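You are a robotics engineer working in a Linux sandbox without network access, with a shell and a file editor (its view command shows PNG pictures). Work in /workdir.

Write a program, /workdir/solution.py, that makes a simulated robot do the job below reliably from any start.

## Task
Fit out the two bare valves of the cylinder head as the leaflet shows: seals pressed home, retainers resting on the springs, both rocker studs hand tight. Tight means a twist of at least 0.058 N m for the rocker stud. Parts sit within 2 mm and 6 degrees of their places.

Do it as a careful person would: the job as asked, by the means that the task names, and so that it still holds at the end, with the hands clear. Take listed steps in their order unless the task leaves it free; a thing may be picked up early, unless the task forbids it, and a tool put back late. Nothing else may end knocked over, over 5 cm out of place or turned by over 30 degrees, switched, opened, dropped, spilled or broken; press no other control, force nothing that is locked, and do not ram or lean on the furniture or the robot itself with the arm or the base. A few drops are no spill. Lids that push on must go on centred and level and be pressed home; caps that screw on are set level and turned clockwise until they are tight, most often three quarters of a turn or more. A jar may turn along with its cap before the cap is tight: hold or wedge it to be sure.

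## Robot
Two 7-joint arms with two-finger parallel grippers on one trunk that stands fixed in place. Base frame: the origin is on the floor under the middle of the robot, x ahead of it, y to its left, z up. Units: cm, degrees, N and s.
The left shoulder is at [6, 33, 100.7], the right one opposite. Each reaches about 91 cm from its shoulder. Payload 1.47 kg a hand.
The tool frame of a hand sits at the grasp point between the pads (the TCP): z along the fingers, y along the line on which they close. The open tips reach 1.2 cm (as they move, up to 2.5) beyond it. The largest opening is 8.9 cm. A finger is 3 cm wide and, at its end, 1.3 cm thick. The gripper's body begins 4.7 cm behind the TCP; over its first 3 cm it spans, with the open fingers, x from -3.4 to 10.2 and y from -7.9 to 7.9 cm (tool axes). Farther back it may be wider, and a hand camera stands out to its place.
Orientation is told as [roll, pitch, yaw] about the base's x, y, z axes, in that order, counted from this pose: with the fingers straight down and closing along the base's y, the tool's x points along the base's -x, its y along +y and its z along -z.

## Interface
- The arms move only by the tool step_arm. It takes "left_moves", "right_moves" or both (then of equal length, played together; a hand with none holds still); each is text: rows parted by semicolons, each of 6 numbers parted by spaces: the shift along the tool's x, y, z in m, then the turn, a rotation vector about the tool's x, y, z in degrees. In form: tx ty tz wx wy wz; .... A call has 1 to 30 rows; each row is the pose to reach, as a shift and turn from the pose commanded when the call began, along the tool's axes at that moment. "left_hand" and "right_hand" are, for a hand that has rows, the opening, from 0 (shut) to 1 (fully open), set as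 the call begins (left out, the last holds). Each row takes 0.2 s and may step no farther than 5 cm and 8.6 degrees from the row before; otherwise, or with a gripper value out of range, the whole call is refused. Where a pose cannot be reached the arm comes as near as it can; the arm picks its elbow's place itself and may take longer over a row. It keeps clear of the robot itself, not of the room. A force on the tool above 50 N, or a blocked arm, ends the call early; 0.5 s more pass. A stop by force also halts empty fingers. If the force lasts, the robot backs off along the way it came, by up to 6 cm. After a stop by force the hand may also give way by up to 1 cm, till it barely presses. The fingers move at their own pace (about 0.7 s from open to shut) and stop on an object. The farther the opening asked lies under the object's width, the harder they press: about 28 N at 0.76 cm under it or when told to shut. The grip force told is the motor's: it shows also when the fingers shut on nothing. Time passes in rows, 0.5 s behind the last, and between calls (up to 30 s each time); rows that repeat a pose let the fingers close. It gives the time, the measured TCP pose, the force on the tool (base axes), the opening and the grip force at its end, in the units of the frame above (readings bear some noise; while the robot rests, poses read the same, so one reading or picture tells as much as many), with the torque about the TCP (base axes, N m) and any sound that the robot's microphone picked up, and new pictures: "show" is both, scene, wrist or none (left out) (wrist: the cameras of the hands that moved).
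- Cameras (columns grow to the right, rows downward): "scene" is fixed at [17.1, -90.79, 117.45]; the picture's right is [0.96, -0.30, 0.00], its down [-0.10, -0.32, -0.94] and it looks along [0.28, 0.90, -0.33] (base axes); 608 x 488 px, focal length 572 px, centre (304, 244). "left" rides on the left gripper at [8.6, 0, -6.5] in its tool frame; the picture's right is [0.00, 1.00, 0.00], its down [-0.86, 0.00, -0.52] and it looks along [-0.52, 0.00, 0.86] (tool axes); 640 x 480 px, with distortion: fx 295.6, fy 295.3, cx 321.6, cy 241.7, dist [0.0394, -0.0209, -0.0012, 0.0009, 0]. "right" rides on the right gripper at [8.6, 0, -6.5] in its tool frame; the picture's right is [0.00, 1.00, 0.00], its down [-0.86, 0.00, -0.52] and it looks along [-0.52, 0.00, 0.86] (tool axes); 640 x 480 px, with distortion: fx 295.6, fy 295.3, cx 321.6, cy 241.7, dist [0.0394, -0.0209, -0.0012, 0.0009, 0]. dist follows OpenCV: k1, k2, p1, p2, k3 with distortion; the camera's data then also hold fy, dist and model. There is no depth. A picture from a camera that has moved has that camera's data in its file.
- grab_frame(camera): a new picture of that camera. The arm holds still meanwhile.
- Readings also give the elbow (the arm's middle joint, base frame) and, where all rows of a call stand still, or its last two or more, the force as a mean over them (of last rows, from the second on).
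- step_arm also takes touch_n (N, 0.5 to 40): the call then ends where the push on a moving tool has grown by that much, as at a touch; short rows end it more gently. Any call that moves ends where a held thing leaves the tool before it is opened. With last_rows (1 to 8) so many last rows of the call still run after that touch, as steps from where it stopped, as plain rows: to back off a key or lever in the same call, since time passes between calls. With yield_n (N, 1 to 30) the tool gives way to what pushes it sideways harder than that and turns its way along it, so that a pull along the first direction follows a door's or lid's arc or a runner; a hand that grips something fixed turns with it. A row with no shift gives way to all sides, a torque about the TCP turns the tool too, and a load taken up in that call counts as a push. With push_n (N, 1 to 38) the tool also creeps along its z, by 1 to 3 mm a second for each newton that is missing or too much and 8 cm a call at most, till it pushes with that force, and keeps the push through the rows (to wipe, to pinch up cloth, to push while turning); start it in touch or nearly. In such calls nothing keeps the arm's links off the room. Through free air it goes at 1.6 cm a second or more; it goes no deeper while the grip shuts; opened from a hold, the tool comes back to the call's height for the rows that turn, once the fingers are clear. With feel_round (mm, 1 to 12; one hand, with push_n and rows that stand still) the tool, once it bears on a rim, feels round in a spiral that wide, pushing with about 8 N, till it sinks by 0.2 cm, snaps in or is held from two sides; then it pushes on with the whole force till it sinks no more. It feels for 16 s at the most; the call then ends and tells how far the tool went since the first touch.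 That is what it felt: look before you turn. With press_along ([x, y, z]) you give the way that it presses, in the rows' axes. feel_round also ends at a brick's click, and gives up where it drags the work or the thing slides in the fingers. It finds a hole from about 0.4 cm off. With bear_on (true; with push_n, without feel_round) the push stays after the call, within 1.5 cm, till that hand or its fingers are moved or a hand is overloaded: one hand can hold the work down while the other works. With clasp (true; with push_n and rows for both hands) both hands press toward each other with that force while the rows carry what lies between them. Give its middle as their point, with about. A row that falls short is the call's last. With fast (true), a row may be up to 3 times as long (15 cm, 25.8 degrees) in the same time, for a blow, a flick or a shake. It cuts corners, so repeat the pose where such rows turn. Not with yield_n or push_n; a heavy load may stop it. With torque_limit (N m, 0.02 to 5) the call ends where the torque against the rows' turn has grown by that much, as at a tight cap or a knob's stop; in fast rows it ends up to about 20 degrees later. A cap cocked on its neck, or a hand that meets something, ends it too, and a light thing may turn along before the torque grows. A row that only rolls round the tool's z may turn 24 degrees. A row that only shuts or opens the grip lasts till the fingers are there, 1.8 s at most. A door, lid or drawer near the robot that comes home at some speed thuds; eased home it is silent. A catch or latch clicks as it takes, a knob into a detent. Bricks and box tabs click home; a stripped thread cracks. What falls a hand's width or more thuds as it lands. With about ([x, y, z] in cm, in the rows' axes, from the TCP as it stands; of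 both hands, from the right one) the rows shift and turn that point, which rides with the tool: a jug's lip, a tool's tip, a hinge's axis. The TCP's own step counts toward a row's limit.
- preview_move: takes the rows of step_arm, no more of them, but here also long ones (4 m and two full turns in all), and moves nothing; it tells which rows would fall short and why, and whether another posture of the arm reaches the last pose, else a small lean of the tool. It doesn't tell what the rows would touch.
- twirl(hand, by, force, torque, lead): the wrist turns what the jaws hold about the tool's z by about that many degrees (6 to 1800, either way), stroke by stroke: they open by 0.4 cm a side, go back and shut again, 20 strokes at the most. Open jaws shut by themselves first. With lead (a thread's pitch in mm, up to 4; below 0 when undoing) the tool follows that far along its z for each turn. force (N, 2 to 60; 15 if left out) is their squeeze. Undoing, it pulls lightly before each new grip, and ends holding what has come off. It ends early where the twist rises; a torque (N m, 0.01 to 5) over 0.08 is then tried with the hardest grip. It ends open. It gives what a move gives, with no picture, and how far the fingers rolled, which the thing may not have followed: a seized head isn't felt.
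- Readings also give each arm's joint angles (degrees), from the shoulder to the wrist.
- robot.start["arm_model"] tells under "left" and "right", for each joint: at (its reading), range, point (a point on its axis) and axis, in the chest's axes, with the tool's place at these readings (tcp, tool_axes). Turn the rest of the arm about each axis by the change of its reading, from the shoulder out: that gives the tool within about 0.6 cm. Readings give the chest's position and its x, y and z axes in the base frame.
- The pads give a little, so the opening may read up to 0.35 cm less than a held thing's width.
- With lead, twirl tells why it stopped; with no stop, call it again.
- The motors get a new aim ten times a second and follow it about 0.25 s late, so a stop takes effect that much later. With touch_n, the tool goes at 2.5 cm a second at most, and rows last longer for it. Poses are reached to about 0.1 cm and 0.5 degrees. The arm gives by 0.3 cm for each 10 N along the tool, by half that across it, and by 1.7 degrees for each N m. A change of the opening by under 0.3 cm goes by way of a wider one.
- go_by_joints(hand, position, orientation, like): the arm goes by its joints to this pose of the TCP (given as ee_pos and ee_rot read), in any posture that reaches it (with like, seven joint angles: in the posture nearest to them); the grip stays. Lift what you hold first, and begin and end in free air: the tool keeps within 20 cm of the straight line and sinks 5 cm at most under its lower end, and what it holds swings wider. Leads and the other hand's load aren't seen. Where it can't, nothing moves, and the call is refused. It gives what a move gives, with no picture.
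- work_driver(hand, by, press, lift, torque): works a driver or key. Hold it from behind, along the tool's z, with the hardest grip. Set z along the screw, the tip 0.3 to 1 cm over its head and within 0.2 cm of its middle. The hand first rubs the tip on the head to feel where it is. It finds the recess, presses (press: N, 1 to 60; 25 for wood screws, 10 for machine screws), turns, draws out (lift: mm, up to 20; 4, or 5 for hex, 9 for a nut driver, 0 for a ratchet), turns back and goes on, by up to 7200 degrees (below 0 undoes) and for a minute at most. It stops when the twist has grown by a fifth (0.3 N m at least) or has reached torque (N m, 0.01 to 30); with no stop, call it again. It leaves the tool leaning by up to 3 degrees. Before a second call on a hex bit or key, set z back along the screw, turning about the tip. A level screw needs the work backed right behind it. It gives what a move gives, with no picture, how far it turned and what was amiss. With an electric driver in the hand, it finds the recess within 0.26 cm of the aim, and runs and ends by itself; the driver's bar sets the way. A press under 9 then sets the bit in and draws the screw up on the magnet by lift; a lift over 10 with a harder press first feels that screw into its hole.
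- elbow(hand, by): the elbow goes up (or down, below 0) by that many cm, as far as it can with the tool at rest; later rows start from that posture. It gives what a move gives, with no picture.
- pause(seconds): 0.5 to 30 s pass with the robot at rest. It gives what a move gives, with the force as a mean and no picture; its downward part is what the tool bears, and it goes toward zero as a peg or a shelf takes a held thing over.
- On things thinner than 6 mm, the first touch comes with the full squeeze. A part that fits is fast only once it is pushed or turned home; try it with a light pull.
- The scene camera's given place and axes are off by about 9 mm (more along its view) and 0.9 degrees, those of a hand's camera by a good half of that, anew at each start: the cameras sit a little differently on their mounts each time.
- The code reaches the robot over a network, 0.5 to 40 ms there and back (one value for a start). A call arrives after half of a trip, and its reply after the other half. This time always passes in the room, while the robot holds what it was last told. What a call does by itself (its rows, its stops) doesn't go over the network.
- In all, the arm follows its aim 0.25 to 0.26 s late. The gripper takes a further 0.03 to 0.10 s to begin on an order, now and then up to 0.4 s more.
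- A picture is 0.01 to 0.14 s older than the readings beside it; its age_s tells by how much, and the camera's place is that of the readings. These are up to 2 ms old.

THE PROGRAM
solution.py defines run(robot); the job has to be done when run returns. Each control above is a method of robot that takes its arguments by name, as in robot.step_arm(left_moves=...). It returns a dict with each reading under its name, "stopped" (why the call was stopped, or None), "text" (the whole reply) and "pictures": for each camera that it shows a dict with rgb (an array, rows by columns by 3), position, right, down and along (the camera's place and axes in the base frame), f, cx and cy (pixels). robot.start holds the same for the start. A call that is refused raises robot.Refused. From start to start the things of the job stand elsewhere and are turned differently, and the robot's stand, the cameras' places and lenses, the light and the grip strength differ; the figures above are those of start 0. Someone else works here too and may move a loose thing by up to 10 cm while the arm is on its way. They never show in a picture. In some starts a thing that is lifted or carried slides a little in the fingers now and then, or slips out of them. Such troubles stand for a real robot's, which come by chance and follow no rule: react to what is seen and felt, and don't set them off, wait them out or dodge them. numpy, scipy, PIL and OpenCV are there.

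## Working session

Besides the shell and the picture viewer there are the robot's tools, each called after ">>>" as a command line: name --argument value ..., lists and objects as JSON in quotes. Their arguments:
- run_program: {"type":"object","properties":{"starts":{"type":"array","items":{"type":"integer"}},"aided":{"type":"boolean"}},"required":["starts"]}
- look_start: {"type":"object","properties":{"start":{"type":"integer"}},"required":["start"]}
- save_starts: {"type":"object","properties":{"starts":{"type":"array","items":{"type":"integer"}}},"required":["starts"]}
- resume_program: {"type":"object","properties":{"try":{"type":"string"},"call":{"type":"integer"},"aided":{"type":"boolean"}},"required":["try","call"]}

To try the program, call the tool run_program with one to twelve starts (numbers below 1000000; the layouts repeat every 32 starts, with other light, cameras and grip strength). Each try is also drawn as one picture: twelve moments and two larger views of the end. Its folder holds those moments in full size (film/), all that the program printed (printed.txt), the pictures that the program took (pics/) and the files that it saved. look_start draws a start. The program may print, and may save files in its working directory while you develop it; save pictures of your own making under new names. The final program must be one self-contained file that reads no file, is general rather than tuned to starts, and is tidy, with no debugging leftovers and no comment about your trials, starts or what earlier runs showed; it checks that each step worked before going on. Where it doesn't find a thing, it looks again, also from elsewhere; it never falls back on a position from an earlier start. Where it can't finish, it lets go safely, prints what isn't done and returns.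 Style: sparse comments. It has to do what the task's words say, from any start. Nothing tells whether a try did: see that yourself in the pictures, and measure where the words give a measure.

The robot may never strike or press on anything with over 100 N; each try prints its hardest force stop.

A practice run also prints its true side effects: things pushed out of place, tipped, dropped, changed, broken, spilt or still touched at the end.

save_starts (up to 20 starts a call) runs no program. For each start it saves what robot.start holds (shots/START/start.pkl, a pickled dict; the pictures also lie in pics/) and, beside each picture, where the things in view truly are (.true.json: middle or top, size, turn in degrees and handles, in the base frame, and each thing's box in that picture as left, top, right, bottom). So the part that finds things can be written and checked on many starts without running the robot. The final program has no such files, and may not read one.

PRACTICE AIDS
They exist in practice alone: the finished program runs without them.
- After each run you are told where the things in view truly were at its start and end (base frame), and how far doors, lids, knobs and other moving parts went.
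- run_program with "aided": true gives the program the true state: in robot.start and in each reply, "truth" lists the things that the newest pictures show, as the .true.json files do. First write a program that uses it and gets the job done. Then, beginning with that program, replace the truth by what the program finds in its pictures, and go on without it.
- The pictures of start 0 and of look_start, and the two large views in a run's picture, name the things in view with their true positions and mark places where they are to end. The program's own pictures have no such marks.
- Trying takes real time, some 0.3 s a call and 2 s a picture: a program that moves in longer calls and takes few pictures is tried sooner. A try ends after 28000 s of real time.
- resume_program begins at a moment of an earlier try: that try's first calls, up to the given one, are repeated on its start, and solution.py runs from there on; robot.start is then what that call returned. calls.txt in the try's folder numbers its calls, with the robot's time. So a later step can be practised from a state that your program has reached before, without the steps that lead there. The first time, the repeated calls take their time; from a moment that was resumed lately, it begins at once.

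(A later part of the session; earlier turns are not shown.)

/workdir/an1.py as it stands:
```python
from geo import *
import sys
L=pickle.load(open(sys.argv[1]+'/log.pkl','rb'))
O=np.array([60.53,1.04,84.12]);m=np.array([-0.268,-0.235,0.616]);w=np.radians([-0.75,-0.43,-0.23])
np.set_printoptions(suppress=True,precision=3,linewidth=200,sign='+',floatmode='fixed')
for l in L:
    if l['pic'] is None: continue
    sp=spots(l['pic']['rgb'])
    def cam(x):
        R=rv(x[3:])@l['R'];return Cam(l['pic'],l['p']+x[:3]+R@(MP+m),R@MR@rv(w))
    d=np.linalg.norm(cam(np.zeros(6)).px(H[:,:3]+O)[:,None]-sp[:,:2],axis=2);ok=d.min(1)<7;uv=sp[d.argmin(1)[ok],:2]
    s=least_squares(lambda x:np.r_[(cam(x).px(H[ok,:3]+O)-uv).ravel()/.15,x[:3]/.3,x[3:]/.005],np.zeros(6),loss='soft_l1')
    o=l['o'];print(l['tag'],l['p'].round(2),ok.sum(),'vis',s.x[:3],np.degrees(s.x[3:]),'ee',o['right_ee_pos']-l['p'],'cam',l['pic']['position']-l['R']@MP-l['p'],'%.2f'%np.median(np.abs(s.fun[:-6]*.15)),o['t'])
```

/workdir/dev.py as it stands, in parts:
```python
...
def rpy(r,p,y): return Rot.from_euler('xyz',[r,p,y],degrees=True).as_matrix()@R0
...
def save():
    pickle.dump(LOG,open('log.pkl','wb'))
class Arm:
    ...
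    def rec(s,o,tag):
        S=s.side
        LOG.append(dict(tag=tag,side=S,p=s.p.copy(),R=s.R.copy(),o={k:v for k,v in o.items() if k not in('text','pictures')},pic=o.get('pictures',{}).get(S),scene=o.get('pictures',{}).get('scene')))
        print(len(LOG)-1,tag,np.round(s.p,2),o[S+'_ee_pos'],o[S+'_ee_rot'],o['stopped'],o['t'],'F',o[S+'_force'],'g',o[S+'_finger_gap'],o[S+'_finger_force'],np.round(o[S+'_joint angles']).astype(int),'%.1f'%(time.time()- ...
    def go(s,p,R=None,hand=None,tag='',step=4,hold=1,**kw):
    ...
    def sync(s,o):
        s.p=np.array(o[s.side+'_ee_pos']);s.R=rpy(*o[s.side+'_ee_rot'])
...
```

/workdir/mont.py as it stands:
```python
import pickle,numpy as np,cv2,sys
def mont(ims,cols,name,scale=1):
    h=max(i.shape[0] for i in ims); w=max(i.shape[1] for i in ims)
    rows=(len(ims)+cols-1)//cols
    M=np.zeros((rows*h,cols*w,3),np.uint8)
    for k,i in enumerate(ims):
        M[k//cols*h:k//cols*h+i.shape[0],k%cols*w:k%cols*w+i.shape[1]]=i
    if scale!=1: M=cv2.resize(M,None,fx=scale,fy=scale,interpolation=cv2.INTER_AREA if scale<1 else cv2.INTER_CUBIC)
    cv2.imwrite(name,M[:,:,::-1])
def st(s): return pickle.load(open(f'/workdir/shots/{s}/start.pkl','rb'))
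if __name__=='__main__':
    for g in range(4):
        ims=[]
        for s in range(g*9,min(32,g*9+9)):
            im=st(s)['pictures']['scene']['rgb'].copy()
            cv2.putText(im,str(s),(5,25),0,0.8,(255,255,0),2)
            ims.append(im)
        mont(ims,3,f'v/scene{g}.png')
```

```bash
cd /workdir; python3 an1.py $(ls -d runs/*|tail -1)
```

```text
arrive [+60.500  +4.200 +95.000] 9 vis [-0.117 +0.074 -0.080] [+0.085 -0.164 -0.089] ee [-0.140 -0.050 +0.070] cam [-0.044 +0.122 -0.036] 0.07 6.8
wait [+60.500  +4.200 +95.000] 9 vis [-0.056 -0.015 -0.018] [+0.009 -0.084 +0.079] ee [-0.100 -0.080 +0.070] cam [-0.014 +0.102 -0.036] 0.08 7.5
wait [+60.500  +4.200 +95.000] 9 vis [-0.054 -0.016 -0.008] [+0.016 -0.090 +0.087] ee [-0.100 -0.080 +0.080] cam [-0.014 +0.102 -0.026] 0.07 9.9
step [+60.600  +4.200 +95.000] 9 vis [-0.017 +0.048 +0.025] [+0.023 -0.100 +0.083] ee [+0.140 +0.060 +0.000] cam [+0.036 +0.042 -0.046] 0.07 10.6
step [+60.700  +4.200 +95.000] 9 vis [-0.016 +0.009 +0.022] [+0.015 -0.103 +0.071] ee [-0.030 -0.220 -0.010] cam [+0.016 +0.102 +0.044] 0.08 11.3
step [+60.600  +4.200 +95.000] 9 vis [-0.020 +0.053 -0.018] [+0.005 -0.076 +0.080] ee [+0.010 -0.040 -0.090] cam [-0.024 +0.022 -0.096] 0.07 12.1
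step [+60.500  +4.200 +95.000] 9 vis [-0.018 +0.098 -0.013] [-0.002 -0.050 +0.080] ee [+0.070 +0.080 -0.010] cam [+0.006 +0.152 +0.014] 0.07 12.8
step [+60.500  +4.300 +95.000] 9 vis [+0.017 +0.083 -0.111] [+0.014 -0.070 +0.072] ee [-0.050 +0.000 -0.120] cam [+0.036 +0.082 -0.146] 0.06 13.5
step [+60.500  +4.400 +95.000] 9 vis [+0.065 +0.104 +0.069] [+0.040 -0.131 +0.077] ee [-0.130 +0.000 -0.070] cam [-0.034 +0.052 -0.086] 0.07 14.2
step [+60.500  +4.300 +95.000] 9 vis [+0.014 +0.037 -0.054] [-0.002 -0.031 +0.059] ee [+0.030 -0.030 -0.150] cam [+0.116 +0.062 -0.006] 0.06 15.0
step [+60.500  +4.200 +95.000] 9 vis [-0.001 +0.155 -0.029] [-0.005 -0.090 +0.078] ee [+0.030 +0.080 -0.130] cam [+0.116 +0.172 +0.014] 0.05 15.7
step [+60.500  +4.200 +94.900] 9 vis [-0.049 +0.098 -0.029] [-0.021 -0.044 +0.111] ee [-0.010 +0.070 -0.140] cam [-0.074 +0.052 -0.196] 0.07 16.4
step [+60.500  +4.200 +94.000] 9 vis [-0.006 +0.114 -0.037] [+0.023 -0.123 +0.079] ee [+0.160 +0.140 -0.030] cam [-0.024 +0.092 -0.036] 0.10 17.1
step [+60.500  +4.200 +93.000] 8 vis [-0.109 +0.089 +0.028] [-0.009 -0.105 +0.100] ee [-0.180 -0.090 -0.010] cam [-0.134 +0.002 -0.086] 0.05 18.0
step [+60.500  +4.200 +95.000] 9 vis [-0.092 +0.136 -0.177] [-0.026 -0.006 +0.072] ee [+0.030 +0.080 +0.080] cam [+0.016 +0.172 -0.016] 0.07 18.9
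step [ +60.500   +4.200 +101.000] 13 vis [+0.110 +0.168 -0.039] [+0.082 -0.097 +0.059] ee [+0.050 +0.200 -0.060] cam [-0.024 +0.222 -0.136] 0.07 19.9
step [+60.500  +4.200 +95.000] 9 vis [-0.080 +0.090 -0.298] [-0.111 +0.042 +0.072] ee [-0.050 +0.120 -0.080] cam [-0.174 +0.102 +0.024] 0.08 20.8
step [+52.500  +9.200 +98.000] 13 vis [+0.039 +0.093 -0.091] [-0.018 +0.029 +0.001] ee [-0.040 +0.190 -0.080] cam [-0.094 +0.132 -0.096] 0.03 22.1
step [+60.500  +4.200 +95.000] 9 vis [-0.097 +0.022 -0.049] [+0.002 +0.088 +0.034] ee [-0.170 +0.220 -0.040] cam [-0.224 +0.132 +0.054] 0.08 23.2
step [+60.500  -3.800 +98.000] 9 vis [-0.104 +0.078 -0.137] [+0.192 -0.054 +0.190] ee [-0.220 -0.030 -0.130] cam [-0.104 +0.202 -0.216] 0.07 24.3
step [+60.500  +4.200 +95.000] 9 vis [-0.097 +0.177 -0.091] [+0.008 -0.103 +0.077] ee [-0.070 +0.150 -0.140] cam [+0.026 +0.132 -0.116] 0.07 26.2
```

```bash
cd /workdir; cat > solution.py <<'E'
import sys; sys.path.insert(0,'/workdir')
from dev import *
def yt(y,t): return Rot.from_euler('z',y,degrees=True).as_matrix()@rpy(0,t,0)
def run(robot):
    L=Arm(robot,'left');R=Arm(robot,'right')
    L.go([30,50,114],rpy(0,0,0))
    R.go([55,0,102],yt(-75,5))
    P=np.array([60.5,4.2,95])
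    o=R.go(P,yt(-146,12),show='wrist',hand=.45,hold=0,tag='arrive')
    for d in [(0,0,0),(.1,0,0),(.2,0,0),(.1,0,0),(0,0,0),(0,.1,0),(0,.2,0),(0,0,0),(0,0,-2),(0,0,0),(0,0,6),(0,0,0)]:
        o=R.go(P+d,show='wrist',hold=1,tag='step')
        q=robot.pause(seconds=1.0)
        g=robot.grab_frame(camera='right')
        R.rec({**q,**g},'grab')
    print(g.keys(),g['text'])
    save()
E
sed -i "s/'%.2f'%np.median/l['pic']['age_s'],'%.2f'%np.median/" an1.py
```

```text
(no output)
```

>>> run_program --starts '[3]'

```text
start 3: the program ran to its end; ended at 37 s after 39 calls; force stops 0; side effects: none; picture: runs/008_start3/film.png
truly, at the start (base frame, cm): brass spring seat middle [43.5, 22.2, 76.0], turned 90.0 degrees; black valve spring middle [39.6, 32.8, 75.5], turned 160.0 degrees; silver spring retainer middle [43.5, -3.9, 75.8], turned 90.0 degrees; brass spring seat middle [43.5, 17.6, 76.0], turned 90.0 degrees; black valve spring middle [36.7, 19.1, 75.5], turned -174.0 degrees; silver spring retainer middle [43.5, -8.5, 75.8], turned 90.0 degrees; red spring shim middle [43.5, 27.0, 75.7], turned 90.0 degrees; black guide plate middle [44.3, -22.2, 76.4], turned -90.0 degrees; blue stem seal middle [35.5, 4.5, 73.7], turned 23.0 degrees; rocker stud middle [35.9, 10.7, 73.8], turned 101.0 degrees; blue stem seal middle [34.6, 28.6, 73.7], turned 107.0 degrees; rocker stud middle [50.1, -26.0, 75.9], turned -16.0 degrees; valve gear leaflet middle [89.0, 1.0, 98.3], turned -89.0 degrees
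truly, at the end (base frame, cm): brass spring seat middle [43.5, 22.2, 76.0], turned 90.0 degrees; black valve spring middle [39.6, 32.8, 75.5], turned 160.0 degrees; silver spring retainer middle [43.5, -3.9, 75.8], turned 90.0 degrees; brass spring seat middle [43.5, 17.6, 76.0], turned 90.0 degrees; black valve spring middle [36.7, 19.1, 75.5], turned -174.0 degrees; silver spring retainer middle [43.5, -8.5, 75.8], turned 90.0 degrees; red spring shim middle [43.5, 27.0, 75.7], turned 90.0 degrees; black guide plate middle [44.3, -22.2, 76.4], turned -90.0 degrees; blue stem seal middle [35.5, 4.5, 73.7], turned 23.0 degrees; rocker stud middle [35.9, 10.7, 73.8], turned 101.0 degrees; blue stem seal middle [34.6, 28.6, 73.7], turned 107.0 degrees; rocker stud middle [50.1, -26.0, 75.9], turned -16.0 degrees; valve gear leaflet middle [89.0, 1.0, 98.3], turned -89.0 degrees; white mailer right front ear middle [39.3, 64.8, 73.1], turned to -0.0 degrees (shut 90.0, open 0.0); white mailer right inner wall middle [47.5, 56.6, 73.1], turned to -0.0 degrees (shut 90.0, open 0.0)
truly, parts that move: white mailer right front ear turns from 90 (shut) to 0 (open) degrees: -0 at the start, -0 to -0 on the way, -0 at the end; white mailer right inner wall turns from 90 (shut) to 0 (open) degrees: -0 at the start, -0 to -0 on the way, -0 at the end
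0.3] g 4.0 0.0 [30 29  5 84 -3 55  2] 19.7
9 step [60.6  4.2 95. ] [60.64, 4.22, 94.94] [0.1, 12.1, -145.8] None 15.3 F [-0.4, 0.6, -0.8] g 4.0 0.0 [30 29  5 84 -3 55  2] 21.6
10 grab [60.6  4.2 95. ] [60.64, 4.22, 94.94] [0.1, 12.1, -145.8] None 16.8 F [-0.1, -0.4, 0.3] g 4.0 0.0 [30 29  5 84 -3 55  2] 24.0
11 step [60.5  4.2 95. ] [60.48, 4.18, 94.96] [0.1, 12.1, -145.8] None 17.8 F [0.3, 0.1, 0.4] g 4.0 0.0 [30 29  5 84 -3 55  2] 26.0
12 grab [60.5  4.2 95. ] [60.48, 4.22, 94.82] [0.1, 12.1, -145.8] None 19.3 F [0.1, -0.3, -0.3] g 4.0 0.0 [31 29  5 84 -3 55  2] 28.8
13 step [60.5  4.3 95. ] [60.57, 4.37, 94.98] [0.1, 12.1, -145.8] None 20.2 F [0.4, -0.6, 0.5] g 4.0 0.0 [31 29  5 84 -3 55  2] 30.7
14 grab [60.5  4.3 95. ] [60.57, 4.36, 94.97] [0.1, 12.1, -145.8] None 21.8 F [0.6, -0.3, 1.4] g 4.0 0.1 [31 29  5 84 -3 55  2] 32.7
15 step [60.5  4.4 95. ] [60.48, 4.41, 95.02] [0.1, 12.1, -145.8] None 22.7 F [-0.1, -0.2, 0.3] g 4.0 0.1 [31 30  5 84 -3 55  2] 34.8
16 grab [60.5  4.4 95. ] [60.48, 4.4, 95.02] [0.1, 12.1, -145.8] None 24.2 F [0.5, -0.5, -0.8] g 4.0 0.2 [31 30  5 84 -3 55  2] 37.2
17 step [60.5  4.2 95. ] [60.55, 4.12, 94.86] [0.1, 12.1, -145.8] None 25.2 F [-0.1, 1.1, 0.0] g 4.0 0.0 [30 29  5 84 -3 55  2] 39.0
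18 grab [60.5  4.2 95. ] [60.56, 4.12, 94.87] [0.1, 12.1, -145.8] None 26.7 F [-0.1, 0.1, -0.1] g 4.0 0.1 [30 29  5 84 -3 55  2] 41.5
19 step [60.5  4.2 93. ] [60.52, 4.24, 92.8] [0.1, 12.0, -145.8] None 27.7 F [0.3, 1.0, 0.0] g 4.0 0.0 [30 30  5 86 -3 52  2] 43.2
20 grab [60.5  4.2 93. ] [60.53, 4.25, 92.84] [0.1, 12.1, -145.8] None 29.2 F [0.3, 0.1, -0.5] g 4.0 0.1 [30 30  5 86 -3 52  2] 45.6
21 step [60.5  4.2 95. ] [60.7, 4.31, 95.13] [0.1, 12.1, -145.9] None 30.1 F [0.4, 0.1, 0.4] g 4.0 0.1 [30 29  5 83 -3 55  2] 47.6
22 grab [60.5  4.2 95. ] [60.68, 4.3, 95.1] [0.1, 12.1, -145.8] None 31.7 F [-0.3, 0.4, -0.8] g 4.0 0.0 [30 29  5 84 -3 55  2] 50.2
23 step [ 60.5   4.2 101. ] [60.42, 4.43, 101.07] [0.1, 12.1, -145.8] None 32.8 F [0.5, 1.1, -0.4] g 4.0 0.0 [31 28  5 76 -3 64  2] 52.4
24 grab [ 60.5   4.2 101. ] [60.43, 4.41, 101.04] [0.1, 12.1, -145.8] None 34.3 F [0.3, 1.0, 0.0] g 4.0 0.2 [31 28  5 76 -3 64  2] 54.8
25 step [60.5  4.2 95. ] [60.41, 4.1, 94.88] [0.1, 12.1, -145.8] None 35.6 F [-0.3, -0.4, 0.7] g 4.0 0.0 [30 29  5 84 -3 55  2] 57.0
26 grab [60.5  4.2 95. ] [60.41, 4.11, 94.9] [0.1, 12.1, -145.8] None 37.1 F [-0.7, -0.2, 0.4] g 4.0 0.1 [30 29  5 84 -3 55  2] 59.5
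dict_keys(['stopped', 'text', 'taken', 'pictures']) taken
```

```bash
cd /workdir; python3 an1.py $(ls -d runs/*|tail -1)
```

```text
arrive [+60.500  +4.200 +95.000] 9 vis [-0.015 +0.033 -0.009] [-0.075 -0.115 -0.024] ee [-0.020 +0.140 +0.000] cam [-0.064 -0.018 +0.044] 0.098 0.07 6.9
step [+60.500  +4.200 +95.000] 9 vis [-0.104 -0.004 +0.030] [-0.074 -0.179 +0.024] ee [-0.150 -0.070 -0.010] cam [-0.034 -0.088 +0.204] 0.101 0.07 7.9
grab [+60.500  +4.200 +95.000] 9 vis [-0.103 -0.002 +0.036] [-0.069 -0.187 +0.031] ee [-0.150 -0.060 -0.010] cam [-0.034 -0.088 +0.204] 0.111 0.08 9.4
step [+60.600  +4.200 +95.000] 9 vis [-0.067 +0.053 -0.063] [-0.059 -0.195 +0.025] ee [-0.130 +0.050 -0.030] cam [+0.026 +0.062 -0.086] 0.093 0.06 10.3
grab [+60.600  +4.200 +95.000] 9 vis [-0.072 +0.049 -0.069] [-0.056 -0.182 +0.027] ee [-0.140 +0.050 -0.030] cam [+0.016 +0.062 -0.096] 0.093 0.05 11.9
step [+60.700  +4.200 +95.000] 9 vis [-0.076 +0.008 -0.064] [-0.044 -0.208 +0.020] ee [-0.050 +0.020 -0.060] cam [-0.194 +0.122 -0.056] 0.086 0.08 12.8
grab [+60.700  +4.200 +95.000] 9 vis [-0.088 +0.014 -0.067] [-0.043 -0.221 +0.025] ee [-0.060 +0.030 -0.060] cam [-0.204 +0.122 -0.056] 0.096 0.06 14.3
step [+60.600  +4.200 +95.000] 9 vis [+0.012 +0.011 -0.068] [-0.045 -0.229 +0.023] ee [+0.040 +0.020 -0.060] cam [-0.104 +0.122 -0.056] 0.112 0.08 15.3
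grab [+60.600  +4.200 +95.000] 9 vis [+0.011 +0.011 -0.068] [-0.040 -0.233 +0.026] ee [+0.040 +0.020 -0.060] cam [-0.104 +0.122 -0.056] 0.088 0.07 16.8
step [+60.500  +4.200 +95.000] 9 vis [+0.022 +0.051 -0.066] [-0.056 -0.190 +0.028] ee [-0.020 -0.020 -0.040] cam [-0.014 -0.038 -0.016] 0.114 0.05 17.8
grab [+60.500  +4.200 +95.000] 9 vis [-0.067 +0.091 -0.061] [-0.081 -0.191 +0.026] ee [-0.020 +0.020 -0.180] cam [-0.044 +0.102 +0.034] 0.091 0.08 19.3
step [+60.500  +4.300 +95.000] 9 vis [-0.037 +0.099 -0.056] [-0.064 -0.212 +0.042] ee [+0.070 +0.070 -0.020] cam [-0.024 -0.038 -0.066] 0.117 0.05 20.2
grab [+60.500  +4.300 +95.000] 9 vis [-0.036 +0.083 -0.063] [-0.057 -0.198 +0.029] ee [+0.070 +0.060 -0.030] cam [-0.024 -0.048 -0.076] 0.117 0.07 21.8
step [+60.500  +4.400 +95.000] 9 vis [-0.005 +0.086 -0.054] [-0.043 -0.238 +0.041] ee [-0.020 +0.010 +0.020] cam [+0.016 +0.042 +0.104] 0.109 0.08 22.7
grab [+60.500  +4.400 +95.000] 9 vis [-0.005 +0.075 -0.062] [-0.037 -0.221 +0.027] ee [-0.020 +0.000 +0.020] cam [+0.006 +0.042 +0.104] 0.109 0.08 24.2
step [+60.500  +4.200 +95.000] 9 vis [+0.019 +0.043 -0.080] [-0.077 -0.159 +0.020] ee [+0.050 -0.080 -0.140] cam [+0.086 +0.062 -0.156] 0.092 0.05 25.2
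grab [+60.500  +4.200 +95.000] 9 vis [+0.021 +0.055 -0.065] [-0.064 -0.181 +0.025] ee [+0.060 -0.080 -0.130] cam [+0.086 +0.062 -0.146] 0.092 0.07 26.7
step [+60.500  +4.200 +93.000] 9 vis [+0.013 +0.074 -0.002] [-0.069 -0.241 +0.038] ee [+0.020 +0.040 -0.200] cam [-0.134 +0.062 +0.044] 0.094 0.08 27.7
grab [+60.500  +4.200 +93.000] 9 vis [+0.007 +0.079 -0.003] [-0.064 -0.235 +0.025] ee [+0.030 +0.050 -0.160] cam [-0.124 +0.062 +0.084] 0.094 0.08 29.2
step [+60.500  +4.200 +95.000] 9 vis [+0.069 +0.111 +0.112] [-0.026 -0.225 +0.025] ee [+0.200 +0.110 +0.130] cam [+0.106 +0.012 +0.064] 0.11 0.05 30.1
grab [+60.500  +4.200 +95.000] 9 vis [+0.070 +0.102 +0.094] [-0.050 -0.192 +0.020] ee [+0.180 +0.100 +0.100] cam [+0.086 +0.012 +0.024] 0.087 0.06 31.7
step [ +60.500   +4.200 +101.000] 13 vis [-0.088 +0.197 +0.078] [-0.073 -0.122 +0.059] ee [-0.080 +0.230 +0.070] cam [-0.104 +0.152 +0.144] 0.112 0.04 32.8
grab [ +60.500   +4.200 +101.000] 13 vis [-0.054 +0.163 +0.121] [-0.069 -0.143 +0.014] ee [-0.070 +0.210 +0.040] cam [-0.094 +0.132 +0.114] 0.112 0.05 34.3
step [+60.500  +4.200 +95.000] 9 vis [-0.112 -0.058 -0.078] [-0.107 -0.104 +0.024] ee [-0.090 -0.100 -0.120] cam [-0.144 -0.128 -0.016] 0.109 0.07 35.6
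grab [+60.500  +4.200 +95.000] 9 vis [-0.111 -0.033 +0.004] [-0.042 -0.218 +0.030] ee [-0.090 -0.090 -0.100] cam [-0.134 -0.118 +0.004] 0.109 0.08 37.1
```

```bash
cd /workdir
cat >> dev.py <<'E'
def yt(y,t): return Rot.from_euler('z',y,degrees=True).as_matrix()@rpy(0,t,0)
def ext(g): return np.sqrt(5.5**2-(g/2-.9)**2)-3.004
def extra(o): return [x for x in o['text'].split('\n') if not x.startswith(('left','right','chest','t:','pictures'))]
def tr(o,name):
    print('   TRUTH',[(t['centre'],t.get('yaw'),t.get('tilt')) for t in o.get('truth',[]) if name in t['name']])
E
cat > solution.py <<'E'
import sys; sys.path.insert(0,'/workdir')
from dev import *
Z=np.array([0,0,1.])
def run(robot):
    L=Arm(robot,'left');A=Arm(robot,'right')
    L.go([25,58,114],rpy(0,0,0))
    A.go([45,0,102],yt(-75,5))
    O=np.array([60.5,1.0,84.12])
    def ring(name,P,w,target,zlow,cx=-0.5,d=0.35,t=14,yaw0=-150,yaw1=-135):
        c=np.array([cx,0,ext(w)-d]);R=yt(yaw0,t)
        A.go(P-R@c+Z*16,R,hand=(w+.9)/8.9)
        A.go(P-R@c+Z*3,R)
        A.go(P-R@c,R,touch_n=4,tag='down')
        A.go(A.p,R,hand=(w-.8)/8.9,hold=3,tag='grip')
        o=A.go(P-R@c+Z*18,R,show='wrist',tag='lifted');tr(o,name)
        R=yt(yaw1,t)
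        A.go(target-R@c+Z*9,R)
        o=A.go(target-R@c+Z*5.8,R,show='wrist',tag='hover');tr(o,name)
        o=A.go(target-R@c+Z*zlow,R,touch_n=2,tag='insert',show='wrist');tr(o,name);print(extra(o))
        if o['stopped']:
            o=A.go(A.p,R,hold=3,push_n=6,feel_round=3,press_along=list(R.T@-Z),tag='feel',show='wrist');tr(o,name);print(extra(o));A.sync(o)
        o=A.go(A.p,R,hand=(w+.5)/8.9,hold=3,tag='open')
        o=A.go(target-R@c+Z*10,R,show='wrist',tag='after');tr(o,name)
    ring('shim',np.array([43.5,27,75.67]),3.3,O+[0,7.955,0],0.9)
    ring('seat',np.array([43.5,22.2,75.68]),3.3,O+[0,7.955,0],1.0)
    ring('seat',np.array([43.5,17.6,76.2]),2.1,O+[0,3.215,0],1.2,d=0.15)
    save()
E
```

```text
(no output)
```

>>> run_program --starts '[3]' --aided true

```text
start 3: the program ran to its end; ended at 76 s after 35 calls; force stops 0; side effects: none; picture: runs/009_start3/film.png
truly, at the start (base frame, cm): brass spring seat middle [43.5, 22.2, 76.0], turned 90.0 degrees; black valve spring middle [39.6, 32.8, 75.5], turned 160.0 degrees; silver spring retainer middle [43.5, -3.9, 75.8], turned 90.0 degrees; brass spring seat middle [43.5, 17.6, 76.0], turned 90.0 degrees; black valve spring middle [36.7, 19.1, 75.5], turned -174.0 degrees; silver spring retainer middle [43.5, -8.5, 75.8], turned 90.0 degrees; red spring shim middle [43.5, 27.0, 75.7], turned 90.0 degrees; black guide plate middle [44.3, -22.2, 76.4], turned -90.0 degrees; blue stem seal middle [35.5, 4.5, 73.7], turned 23.0 degrees; rocker stud middle [35.9, 10.7, 73.8], turned 101.0 degrees; blue stem seal middle [34.6, 28.6, 73.7], turned 107.0 degrees; rocker stud middle [50.1, -26.0, 75.9], turned -16.0 degrees; valve gear leaflet middle [89.0, 1.0, 98.3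], turned -89.0 degrees
truly, at the end (base frame, cm): brass spring seat middle [60.4, 9.0, 85.8], turned 93.0 degrees; black valve spring middle [39.3, 38.3, 75.5], turned 161.0 degrees; silver spring retainer middle [43.5, -3.9, 75.8], turned 90.0 degrees; brass spring seat middle [60.5, 4.3, 84.6], turned 104.0 degrees; black valve spring middle [36.7, 19.1, 75.5], turned -174.0 degrees; silver spring retainer middle [43.5, -8.5, 75.8], turned 90.0 degrees; red spring shim middle [60.5, 8.9, 84.3], turned 104.0 degrees; black guide plate middle [44.3, -22.2, 76.4], turned -90.0 degrees; blue stem seal middle [35.5, 4.5, 73.7], turned 23.0 degrees; rocker stud middle [35.9, 10.7, 73.8], turned 101.0 degrees; blue stem seal middle [34.6, 28.6, 73.7], turned 107.0 degrees; rocker stud middle [50.1, -26.0, 75.9], turned -16.0 degrees; valve gear leaflet middle [89.0, 1.0, 98.3], turned -89.0 degrees; white mailer right front ear middle [39.3, 64.8, 73.1], turned to -0.0 degrees (shut 90.0, open 0.0)
truly, parts that move: white mailer right front ear turns from 90 (shut) to 0 (open) degrees: -0 at the start, -0 to -0 on the way, -0 at the end; white mailer right inner wall turns from 90 (shut) to 0 (open) degrees: -0 at the start, -0 to -0 on the way, -0 at the end; white mailer right wall top turns from 90 (shut) to 0 (open) degrees: -0 at the start, -0 to -0 on the way, -0 at the end; white mailer right outer wall turns from 90 (shut) to 0 (open) degrees: -0 at the start, -0 to -0 on the way, -0 at the end
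 13.9, -150.1] None 61.3 F [0.3, 0.1, 2.5] g 2.11 27.5 [ 46  36   9 102 -22  31  41] 86.5
28 lifted [43.43 17.56 96.6 ] [43.27, 17.53, 96.56] [0.2, 13.9, -150.1] None 63.0 F [-0.3, 0.7, 0.4] g 2.11 27.5 [ 44  22  14  93 -14  54  34] 89.4
   TRUTH [([60.4, 9.0, 85.8], 93.0, 20), ([43.5, 17.7, 94.0], 89.0, 2)]
29  [60.44  4.16 95.52] [60.3, 4.23, 95.42] [0.3, 14.0, -134.9] None 65.1 F [0.0, 0.0, 0.4] g 2.11 27.1 [22 28 14 86 -5 53 -8] 92.0
30 hover [60.44  4.16 92.32] [60.33, 4.25, 92.25] [0.3, 14.0, -134.9] None 66.1 F [0.4, 0.7, 0.2] g 2.11 27.1 [23 30 14 89 -6 48 -8] 94.2
   TRUTH [([60.4, 9.0, 85.8], 93.0, 20), ([60.6, 4.4, 89.8], 105.0, 2)]
RESYNC [60.44208373  4.15708373 87.71528966] ["stopped in row 2 (right hand): the force on the tool changed by as much as was asked; the commanded pose now lies on the row's line, as far along as the tool got"]
31 insert [60.34  4.24 89.04] [60.34, 4.24, 89.04] [0.3, 14.0, -134.9] stopped in row 2 (right hand): the force on the tool changed by as much as was asked; the commanded pose now lies on the row's line, as far along as the tool got 68.4 F [0.1, 0.0, -0.2] g 2.11 27.1 [23 32 13 92 -6 44 -8] 98.1
   TRUTH [([60.4, 9.0, 85.8], 93.0, 20), ([60.5, 4.5, 86.4], 104.0, 2)]
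["stopped in row 2 (right hand): the force on the tool changed by as much as was asked; the commanded pose now lies on the row's line, as far along as the tool got"]
RESYNC [60.34  4.24 89.04] ['the right tool went since the first touch: [-0.04, -0.2, -1.79]', 'stopped in row 4 (right hand): it sank and bears again, or is held from two sides; the commanded pose is now the measured one']
32 feel [60.24  4.2  87.17] [60.24, 4.2, 87.17] [0.1, 14.3, -135.1] stopped in row 4 (right hand): it sank and bears again, or is held from two sides; the commanded pose is now the measured one 73.0 F [0.1, 0.7, 1.1] g 2.11 27.2 [23 33 13 93 -6 41 -8] 105.7
   TRUTH [([60.4, 9.0, 85.8], 93.0, 20), ([60.5, 4.3, 84.6], 104.0, 1)]
['the right tool went since the first touch: [-0.04, -0.2, -1.79]', 'stopped in row 4 (right hand): it sank and bears again, or is held from two sides; the commanded pose is now the measured one']
33 open [60.24  4.2  87.17] [60.24, 4.18, 87.15] [0.1, 14.3, -135.1] None 74.3 F [0.1, -0.1, -0.7] g 2.65 0.1 [23 33 13 93 -6 41 -8] 106.9
34 after [60.44  4.16 96.52] [60.44, 3.92, 96.54] [0.0, 14.1, -135.0] None 75.8 F [0.5, -1.2, -0.2] g 2.65 0.0 [22 28 14 85 -5 54 -8] 110.0
   TRUTH [([60.4, 9.0, 85.8], 93.0, 20), ([60.5, 4.3, 84.6], 104.0, 0)]
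```

```bash
cd /workdir; cat > show.py <<'E'
import sys,glob
from mont import *
d=sys.argv[1] if sys.argv[1]!='-' else sorted(glob.glob('runs/*'))[-1]
L=pickle.load(open(d+'/log.pkl','rb'))
ims=[]
for i,l in enumerate(L):
    if l['pic'] is not None and (len(sys.argv)<3 or l['tag'] in sys.argv[2:] or str(i) in sys.argv[2:]):
        im=l['pic']['rgb'][140:440,150:490].copy();cv2.putText(im,'%d %s'%(i,l['tag']),(5,15),0,.5,(255,255,0),1);ims.append(im)
mont(ims,5,'v/a.png')
E
python3 show.py -; cut -c1-230 $(ls -d runs/*|tail -1)/printed.txt | egrep -v '^[0-9]+  \[' | head -32
```

```text
4 down [43.48 26.99 77.82] [43.31, 27.16, 77.76] [0.1, 14.2, -149.9] None 11.2 F [0.2, -0.5, 0.0] g 4.17 0.1 [ 53  52  10  76 -22  42  43] 11.1
5 grip [43.48 26.99 77.82] [43.47, 27.05, 77.71] [0.2, 14.2, -149.9] None 12.7 F [-0.1, 0.1, 0.3] g 3.3 27.6 [ 53  52  10  76 -22  42  43] 13.0
6 lifted [43.48 26.99 95.82] [43.24, 27.08, 95.83] [0.2, 14.2, -149.9] None 14.6 F [-1.7, -0.1, -0.3] g 3.3 27.4 [ 53  41  13  65 -17  64  37] 16.6
   TRUTH [([43.4, 27.1, 93.8], 90.0, 2)]
8 hover [60.48  8.94 92.07] [60.4, 8.89, 92.08] [-0.3, 14.0, -135.0] None 17.8 F [-0.3, 0.5, 0.9] g 3.3 27.8 [25 36 16 80 -9 51 -3] 22.5
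   TRUTH [([60.6, 9.0, 90.1], 105.0, 2)]
RESYNC [60.48473536  8.93973536 87.17336535] ["stopped in row 2 (right hand): the force on the tool changed by as much as was asked; the commanded pose now lies on the row's line, as far along as the tool got"]
9 insert [60.57  9.03 88.1 ] [60.57, 9.03, 88.1] [-0.4, 13.9, -135.1] stopped in row 2 (right hand): the force on the tool changed by as much as was asked; the commanded pose now lies on the row's line, as far along as the tool go
   TRUTH [([60.6, 9.1, 86.2], 105.0, 4)]
["stopped in row 2 (right hand): the force on the tool changed by as much as was asked; the commanded pose now lies on the row's line, as far along as the tool got"]
RESYNC [60.57  9.03 88.1 ] ['the right tool went since the first touch: [-0.04, -0.22, -1.07]', 'stopped in row 4 (right hand): it sank and bears again, or is held from two sides; the commanded pose is now the measured one']
10 feel [60.31  8.78 86.88] [60.31, 8.78, 86.88] [0.0, 14.2, -135.6] stopped in row 4 (right hand): it sank and bears again, or is held from two sides; the commanded pose is now the measured one 24.5 F [-0.2, 0.3, 0.3] g 3.3 27.2 
   TRUTH [([60.5, 8.9, 85.0], 104.0, 5)]
['the right tool went since the first touch: [-0.04, -0.22, -1.07]', 'stopped in row 4 (right hand): it sank and bears again, or is held from two sides; the commanded pose is now the measured one']
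11 open [60.31  8.78 86.88] [60.5, 8.92, 86.9] [-0.2, 14.1, -135.0] None 25.9 F [-2.8, -0.2, 0.9] g 3.75 0.0 [ 26  39  15  84 -10  45  -2] 36.5
12 after [60.48  8.94 96.27] [60.73, 9.05, 96.18] [-0.1, 14.2, -135.0] None 27.3 F [-0.6, -0.4, -0.4] g 3.75 0.1 [26 35 16 75 -9 58 -3] 39.5
   TRUTH [([60.5, 8.9, 84.3], 104.0, 0)]
15 down [43.48 22.19 77.83] [43.6, 22.25, 77.95] [-0.1, 14.0, -150.0] None 32.9 F [-0.1, 0.3, -0.6] g 4.17 0.1 [ 49  44   9  90 -21  36  42] 45.1
16 grip [43.48 22.19 77.83] [43.59, 22.26, 77.96] [-0.1, 14.0, -150.0] None 34.4 F [-0.2, 0.7, 0.8] g 3.31 27.5 [ 49  44   9  90 -21  36  42] 47.0
17 lifted [43.48 22.19 95.83] [43.55, 22.18, 95.92] [-0.1, 14.0, -150.0] None 36.1 F [0.5, -0.5, -0.3] g 3.31 27.2 [ 48  30  13  81 -16  57  36] 50.8
   TRUTH [([43.3, 22.1, 94.1], 89.0, 2), ([43.5, 17.6, 76.0], 90.0, 0)]
19 hover [60.48  8.94 92.07] [60.53, 8.75, 92.04] [-0.1, 13.9, -135.0] None 39.3 F [-0.7, 0.8, 0.3] g 3.31 27.4 [26 36 15 80 -9 51 -3] 56.6
   TRUTH [([60.4, 8.6, 90.1], 104.0, 2), ([43.5, 17.6, 76.0], 90.0, 0)]
RESYNC [60.48473536  8.93973536 87.27336535] ["stopped in row 1 (right hand): the force on the tool changed by as much as was asked; the commanded pose now lies on the row's line, as far along as the tool got"]
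20 insert [60.66  8.88 91.66] [60.66, 8.88, 91.66] [-0.2, 13.9, -135.0] stopped in row 1 (right hand): the force on the tool changed by as much as was asked; the commanded pose now lies on the row's line, as far along as the tool 
   TRUTH [([60.4, 8.6, 89.7], 104.0, 2), ([43.5, 17.6, 76.0], 90.0, 0)]
["stopped in row 1 (right hand): the force on the tool changed by as much as was asked; the commanded pose now lies on the row's line, as far along as the tool got"]
RESYNC [60.66  8.88 91.66] ['the right tool went since the first touch: [-0.06, 0.28, -0.21]', 'stopped in row 4 (right hand): it sank and bears again, or is held from two sides; the commanded pose is now the measured one']
21 feel [60.58  9.07 88.15] [60.58, 9.07, 88.15] [0.5, 14.5, -136.0] stopped in row 4 (right hand): it sank and bears again, or is held from two sides; the commanded pose is now the measured one 51.8 F [0.0, 1.3, 1.1] g 3.31 27.8 
   TRUTH [([60.4, 8.9, 86.2], 103.0, 5), ([43.5, 17.6, 76.0], 90.0, 0)]
['the right tool went since the first touch: [-0.06, 0.28, -0.21]', 'stopped in row 4 (right hand): it sank and bears again, or is held from two sides; the commanded pose is now the measured one']
22 open [60.58  9.07 88.15] [60.44, 9.09, 87.94] [0.2, 14.2, -135.2] None 53.1 F [-1.6, 0.1, -0.1] g 3.76 0.0 [ 27  38  14  83 -10  46  -2] 77.3
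```

View /workdir/v/a.png

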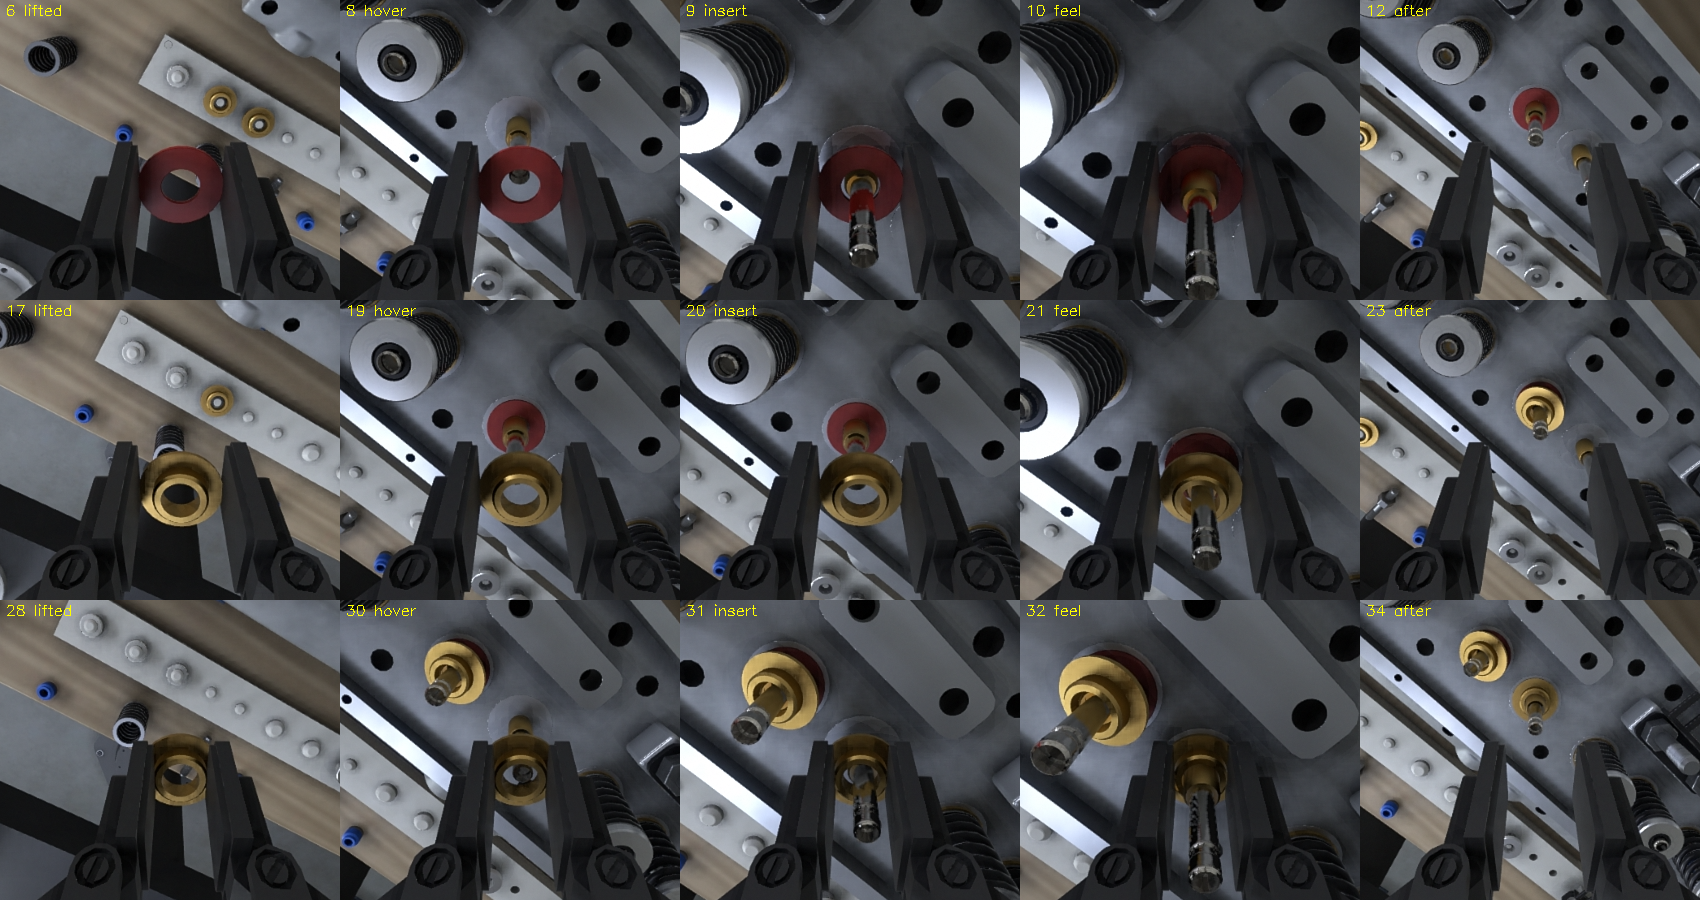

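```bash
cd /workdir
cat > solution.py <<'E'
import sys; sys.path.insert(0,'/workdir')
from dev import *
Z=np.array([0,0,1.])
def run(robot):
    L=Arm(robot,'left');A=Arm(robot,'right')
    L.go([25,58,114],rpy(0,0,0))
    A.go([40,-20,102],yt(-85,5))
    O=np.array([55.5,-9.0,84.12])
    def near(o,name,p): 
        T=[t for t in o['truth'] if name in t['name']]
        return min(T,key=lambda t:np.linalg.norm(np.array(t['centre'])-p))
    def pick(name,P,w,c,R,op=.9):
        o=A.go(P-R@c+Z*16,R,hand=(w+op)/8.9)
        A.go(P-R@c+Z*2.5,R)
        A.go(P-R@c,R,touch_n=4,tag='down')
        A.go(A.p,R,hand=(w-.8)/8.9,hold=3,tag='grip')
        A.go(P-R@c+Z*20,R)
    def hover(name,T,c,R,dz,off):
        A.go(T-R@c+Z*(dz+5),R)
        o=A.go(T-R@c+Z*dz,R,show='wrist',tag='hover');tr(o,name)
        e=np.array(near(o,name,T+Z*dz)['centre'])-(T+off+Z*dz);print('err',e)
        A.go(A.p-e,R,tag='fix')
    def feel(name,R,push=6,r=3):
        o=A.go(A.p,R,hold=1,push_n=push,feel_round=r,press_along=list(R.T@-Z),tag='feel',show='wrist');tr(o,name);print(extra(o));A.sync(o)
    def leave(name,w):
        A.go(A.p,hand=(w+.6)/8.9,hold=2,tag='open')
        o=A.go(A.p+Z*7,show='wrist',tag='after');tr(o,name)
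    R=yt(-180,10);c=np.array([0,0,ext(7)-.1])
    pick('plate',np.array([38.2,-32.2,75.95]),7,c,R)
    T=O+[4.6,5.585,2.35];hover('plate',T,c,R,1.5,np.array([1.1,0,.45]))
    o=A.go(A.p-Z*2,touch_n=2,tag='set',show='wrist');tr(o,'plate');leave('plate',7)
    for P,y,t in (([33.8,-19.1,77.6],3.215,0),([33.8,-12.9,77.6],7.955,18)):
        R=yt(-150,t);c=np.array([0,0,ext(1)-1])
        pick('stud',np.array(P),.95,c,R,1.6)
        T=O+[4.6,y,2.2+4.6];hover('stud',T,c,R,1.0,Z*-1.65)
        o=A.go(A.p-Z*2,touch_n=2,tag='set',show='wrist');tr(o,'stud');feel('stud',R)
        if t==0:
            for k in range(4):
                o=robot.twirl(hand='right',by=720,force=20,lead=1.5,torque=0.075);print(extra(o));A.sync(o);A.rec(o,'twirl')
                o=A.go(A.p,show='wrist',tag='tw');tr(o,'stud')
        else:
            C=A.p+R@c
            def arc(y0,y1,dz,step,hand,**k):
                n=int(np.ceil(abs(y1-y0)/step));rows=[]
                for i in list(range(1,n+1))+[n]:
                    R1=yt(y0+(y1-y0)*i/n,t);p=C+Z*dz*i/n-R1@c
                    rows.append('%.5f %.5f %.5f %.3f %.3f %.3f'%(*(A.R.T@(p-A.p)/100),*Rot.from_matrix(A.R.T@R1).as_rotvec(degrees=True)))
                o=robot.step_arm(right_moves=';'.join(rows),**k);A.p=p;A.R=R1
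                if o['stopped']:A.sync(o)
                A.rec(o,'arc');print('   torque',o['right_torque']);return o
            y0=-150
            for k in range(6):
                fast=dict(fast=True) if k>2 else {}
                o=arc(y0,-200,-.04,25 if fast else 8.5,None,show='wrist',**fast);tr(o,'stud');C=C-Z*.04
                A.go(A.p,hand=1.75/8.9,hold=0)
                arc(-200,-100,0,25 if fast else 8.5,None,**fast);y0=-100
                A.go(A.p,hand=0,hold=0)
        leave('stud',1.2)
    R=yt(-150,12);c=np.array([-.5,0,ext(1.8)-.4])
    pick('seal',np.array([34.3,-.1,73.85]),1.76,c,R,1.4)
    T=O+[0,3.215,.85];hover('seal',T,c,R,5.7,Z*-.1)
    for k in range(3):
        o=A.go(A.p-Z*5,touch_n=2,tag='set',show='wrist');tr(o,'seal');feel('seal',R,push=(6,6,25)[k])
    leave('seal',1.8)
    save()
E
```

```text
(no output)
```

>>> run_program --starts '[9]' --aided true

```text
start 9: the program ran to its end; ended at 317 s after 85 calls; force stops 0; side effects: none; picture: runs/010_start9/film.png
truly, at the start (base frame, cm): brass spring seat middle [38.5, 12.2, 76.0], turned 90.0 degrees; black valve spring middle [47.6, 20.6, 75.5], turned -80.0 degrees; silver spring retainer middle [38.6, -12.2, 75.4], turned 96.0 degrees; brass spring seat middle [38.5, 7.6, 76.0], turned 90.0 degrees; black valve spring middle [44.3, -0.4, 74.6], turned -93.0 degrees; silver spring retainer middle [38.5, -18.5, 75.8], turned 90.0 degrees; red spring shim middle [38.5, 17.0, 75.7], turned 90.0 degrees; black guide plate middle [39.3, -32.2, 76.4], turned -90.0 degrees; blue stem seal middle [34.0, 6.1, 73.7], turned 80.0 degrees; rocker stud middle [33.8, -19.1, 75.9], turned -34.0 degrees; blue stem seal middle [34.3, -0.1, 73.7], turned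 -162.0 degrees; rocker stud middle [33.8, -12.9, 75.9], turned 159.0 degrees; white mailer right inner wall middle [42.5, 46.6, 73.1], turned to -0.0 degrees (shut 90.0, open 0.0); green stem seal box middle [57.5, 42.5, 73.9], turned -95.0 degrees; white mailer right wall top middle [42.5, 50.0, 73.1], turned to -0.0 degrees (shut 90.0, open 0.0)
truly, at the end (base frame, cm): brass spring seat middle [38.5, 12.2, 76.0], turned 90.0 degrees; black valve spring middle [47.6, 20.6, 75.5], turned -80.0 degrees; silver spring retainer middle [38.6, -12.2, 75.4], turned 96.0 degrees; brass spring seat middle [38.5, 7.6, 76.0], turned 90.0 degrees; black valve spring middle [44.3, -0.4, 74.6], turned -93.0 degrees; silver spring retainer middle [38.5, -18.5, 75.8], turned 90.0 degrees; red spring shim middle [38.5, 17.0, 75.7], turned 90.0 degrees; black guide plate middle [61.1, -3.4, 87.0], turned -90.0 degrees; blue stem seal middle [34.0, 6.1, 73.7], turned 80.0 degrees; rocker stud middle [60.1, -5.8, 88.2], turned 32.0 degrees; blue stem seal middle [34.3, -0.1, 73.7], turned -162.0 degrees; rocker stud middle [60.1, -1.0, 89.0], turned -32.0 degrees; valve gear leaflet middle [85.1, -9.0, 98.3], turned -89.0 degrees; white mailer right front ear middle [34.3, 54.7, 73.1], turned to -0.0 degrees (shut 90.0, open 0.0); white mailer front wall middle [34.2, 65.0, 73.1], turned to 0.0 degrees (shut 90.0, open 0.0); white mailer right outer wall middle [42.5, 53.5, 73.1], turned to -0.0 degrees (shut 90.0, open 0.0)
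truly, parts that move: white mailer right inner wall turns from 90 (shut) to 0 (open) degrees: -0 at the start, -0 to -0 on the way, -0 at the end; white mailer right wall top turns from 90 (shut) to 0 (open) degrees: -0 at the start, -0 to -0 on the way, -0 at the end; white mailer right front ear turns from 90 (shut) to 0 (open) degrees: -0 at the start, -0 to -0 on the way, -0 at the end; white mailer front wall turns from 90 (shut) to 0 (open) degrees: 0 at the start, 0 to 0 on the way, 0 at the end; white mailer right outer wall turns from 90 (shut) to 0 (open) degrees: -0 at the start, -0 to -0 on the way, -0 at the end
 80.0, 0), ([34.3, -0.1, 73.7], -162.0, 0)]
RESYNC [ 72.84 -10.59  89.45] ['the right tool went since the first touch: [-0.34, 0.01, -0.86]', 'stopped in row 2 (right hand): it sank and bears again, or is held from two sides; the commanded pose is now the measured one']
80 feel [ 72.62 -10.7   88.37] [72.62, -10.7, 88.37] [0.3, 12.7, -150.2] stopped in row 2 (right hand): it sank and bears again, or is held from two sides; the commanded pose is now the measured one 310.9 F [-0.9, 0.0, 0.6] g 0.88 0.1 [10 42 12 75 -7 51 -8] 373.7
   TRUTH [([34.0, 6.1, 73.7], 80.0, 0), ([34.3, -0.1, 73.7], -162.0, 0)]
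['the right tool went since the first touch: [-0.34, 0.01, -0.86]', 'stopped in row 2 (right hand): it sank and bears again, or is held from two sides; the commanded pose is now the measured one']
RESYNC [ 72.62 -10.7   83.37] ["stopped in row 1 (right hand): the force on the tool changed by as much as was asked; the commanded pose now lies on the row's line, as far along as the tool got"]
81 set [ 72.63 -10.71  88.32] [72.63, -10.71, 88.32] [0.3, 12.7, -150.2] stopped in row 1 (right hand): the force on the tool changed by as much as was asked; the commanded pose now lies on the row's line, as far along as the tool got 311.9 F [-1.4, -0.7, 0.5] g 0.88 0.0 [10 42 12 75 -7 51 -8] 375.9
   TRUTH [([34.0, 6.1, 73.7], 80.0, 0), ([34.3, -0.1, 73.7], -162.0, 0)]
RESYNC [ 72.63 -10.71  88.32] ['the right tool went since the first touch: [-0.06, 0.13, -0.72]', 'stopped in row 2 (right hand): it sank and bears again, or is held from two sides; the commanded pose is now the measured one']
82 feel [ 72.62 -10.43  87.56] [72.62, -10.43, 87.56] [2.2, 12.3, -150.0] stopped in row 2 (right hand): it sank and bears again, or is held from two sides; the commanded pose is now the measured one 314.9 F [-1.3, -0.1, 2.1] g 0.88 0.2 [11 43 10 75 -9 51 -7] 380.2
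   TRUTH [([34.0, 6.1, 73.7], 80.0, 0), ([34.3, -0.1, 73.7], -162.0, 0)]
['the right tool went since the first touch: [-0.06, 0.13, -0.72]', 'stopped in row 2 (right hand): it sank and bears again, or is held from two sides; the commanded pose is now the measured one']
83 open [ 72.62 -10.43  87.56] [72.79, -10.58, 87.73] [2.0, 12.4, -149.9] None 316.2 F [-1.0, 0.5, 2.8] g 2.34 0.1 [11 43 10 74 -9 51 -7] 381.5
84 after [ 72.62 -10.43  94.56] [72.75, -10.71, 94.64] [2.0, 12.4, -149.9] None 317.4 F [0.5, 0.7, -0.5] g 2.34 0.0 [11 40 11 68 -8 60 -8] 383.7
   TRUTH [([34.0, 6.1, 73.7], 80.0, 0), ([34.3, -0.1, 73.7], -162.0, 0)]
```

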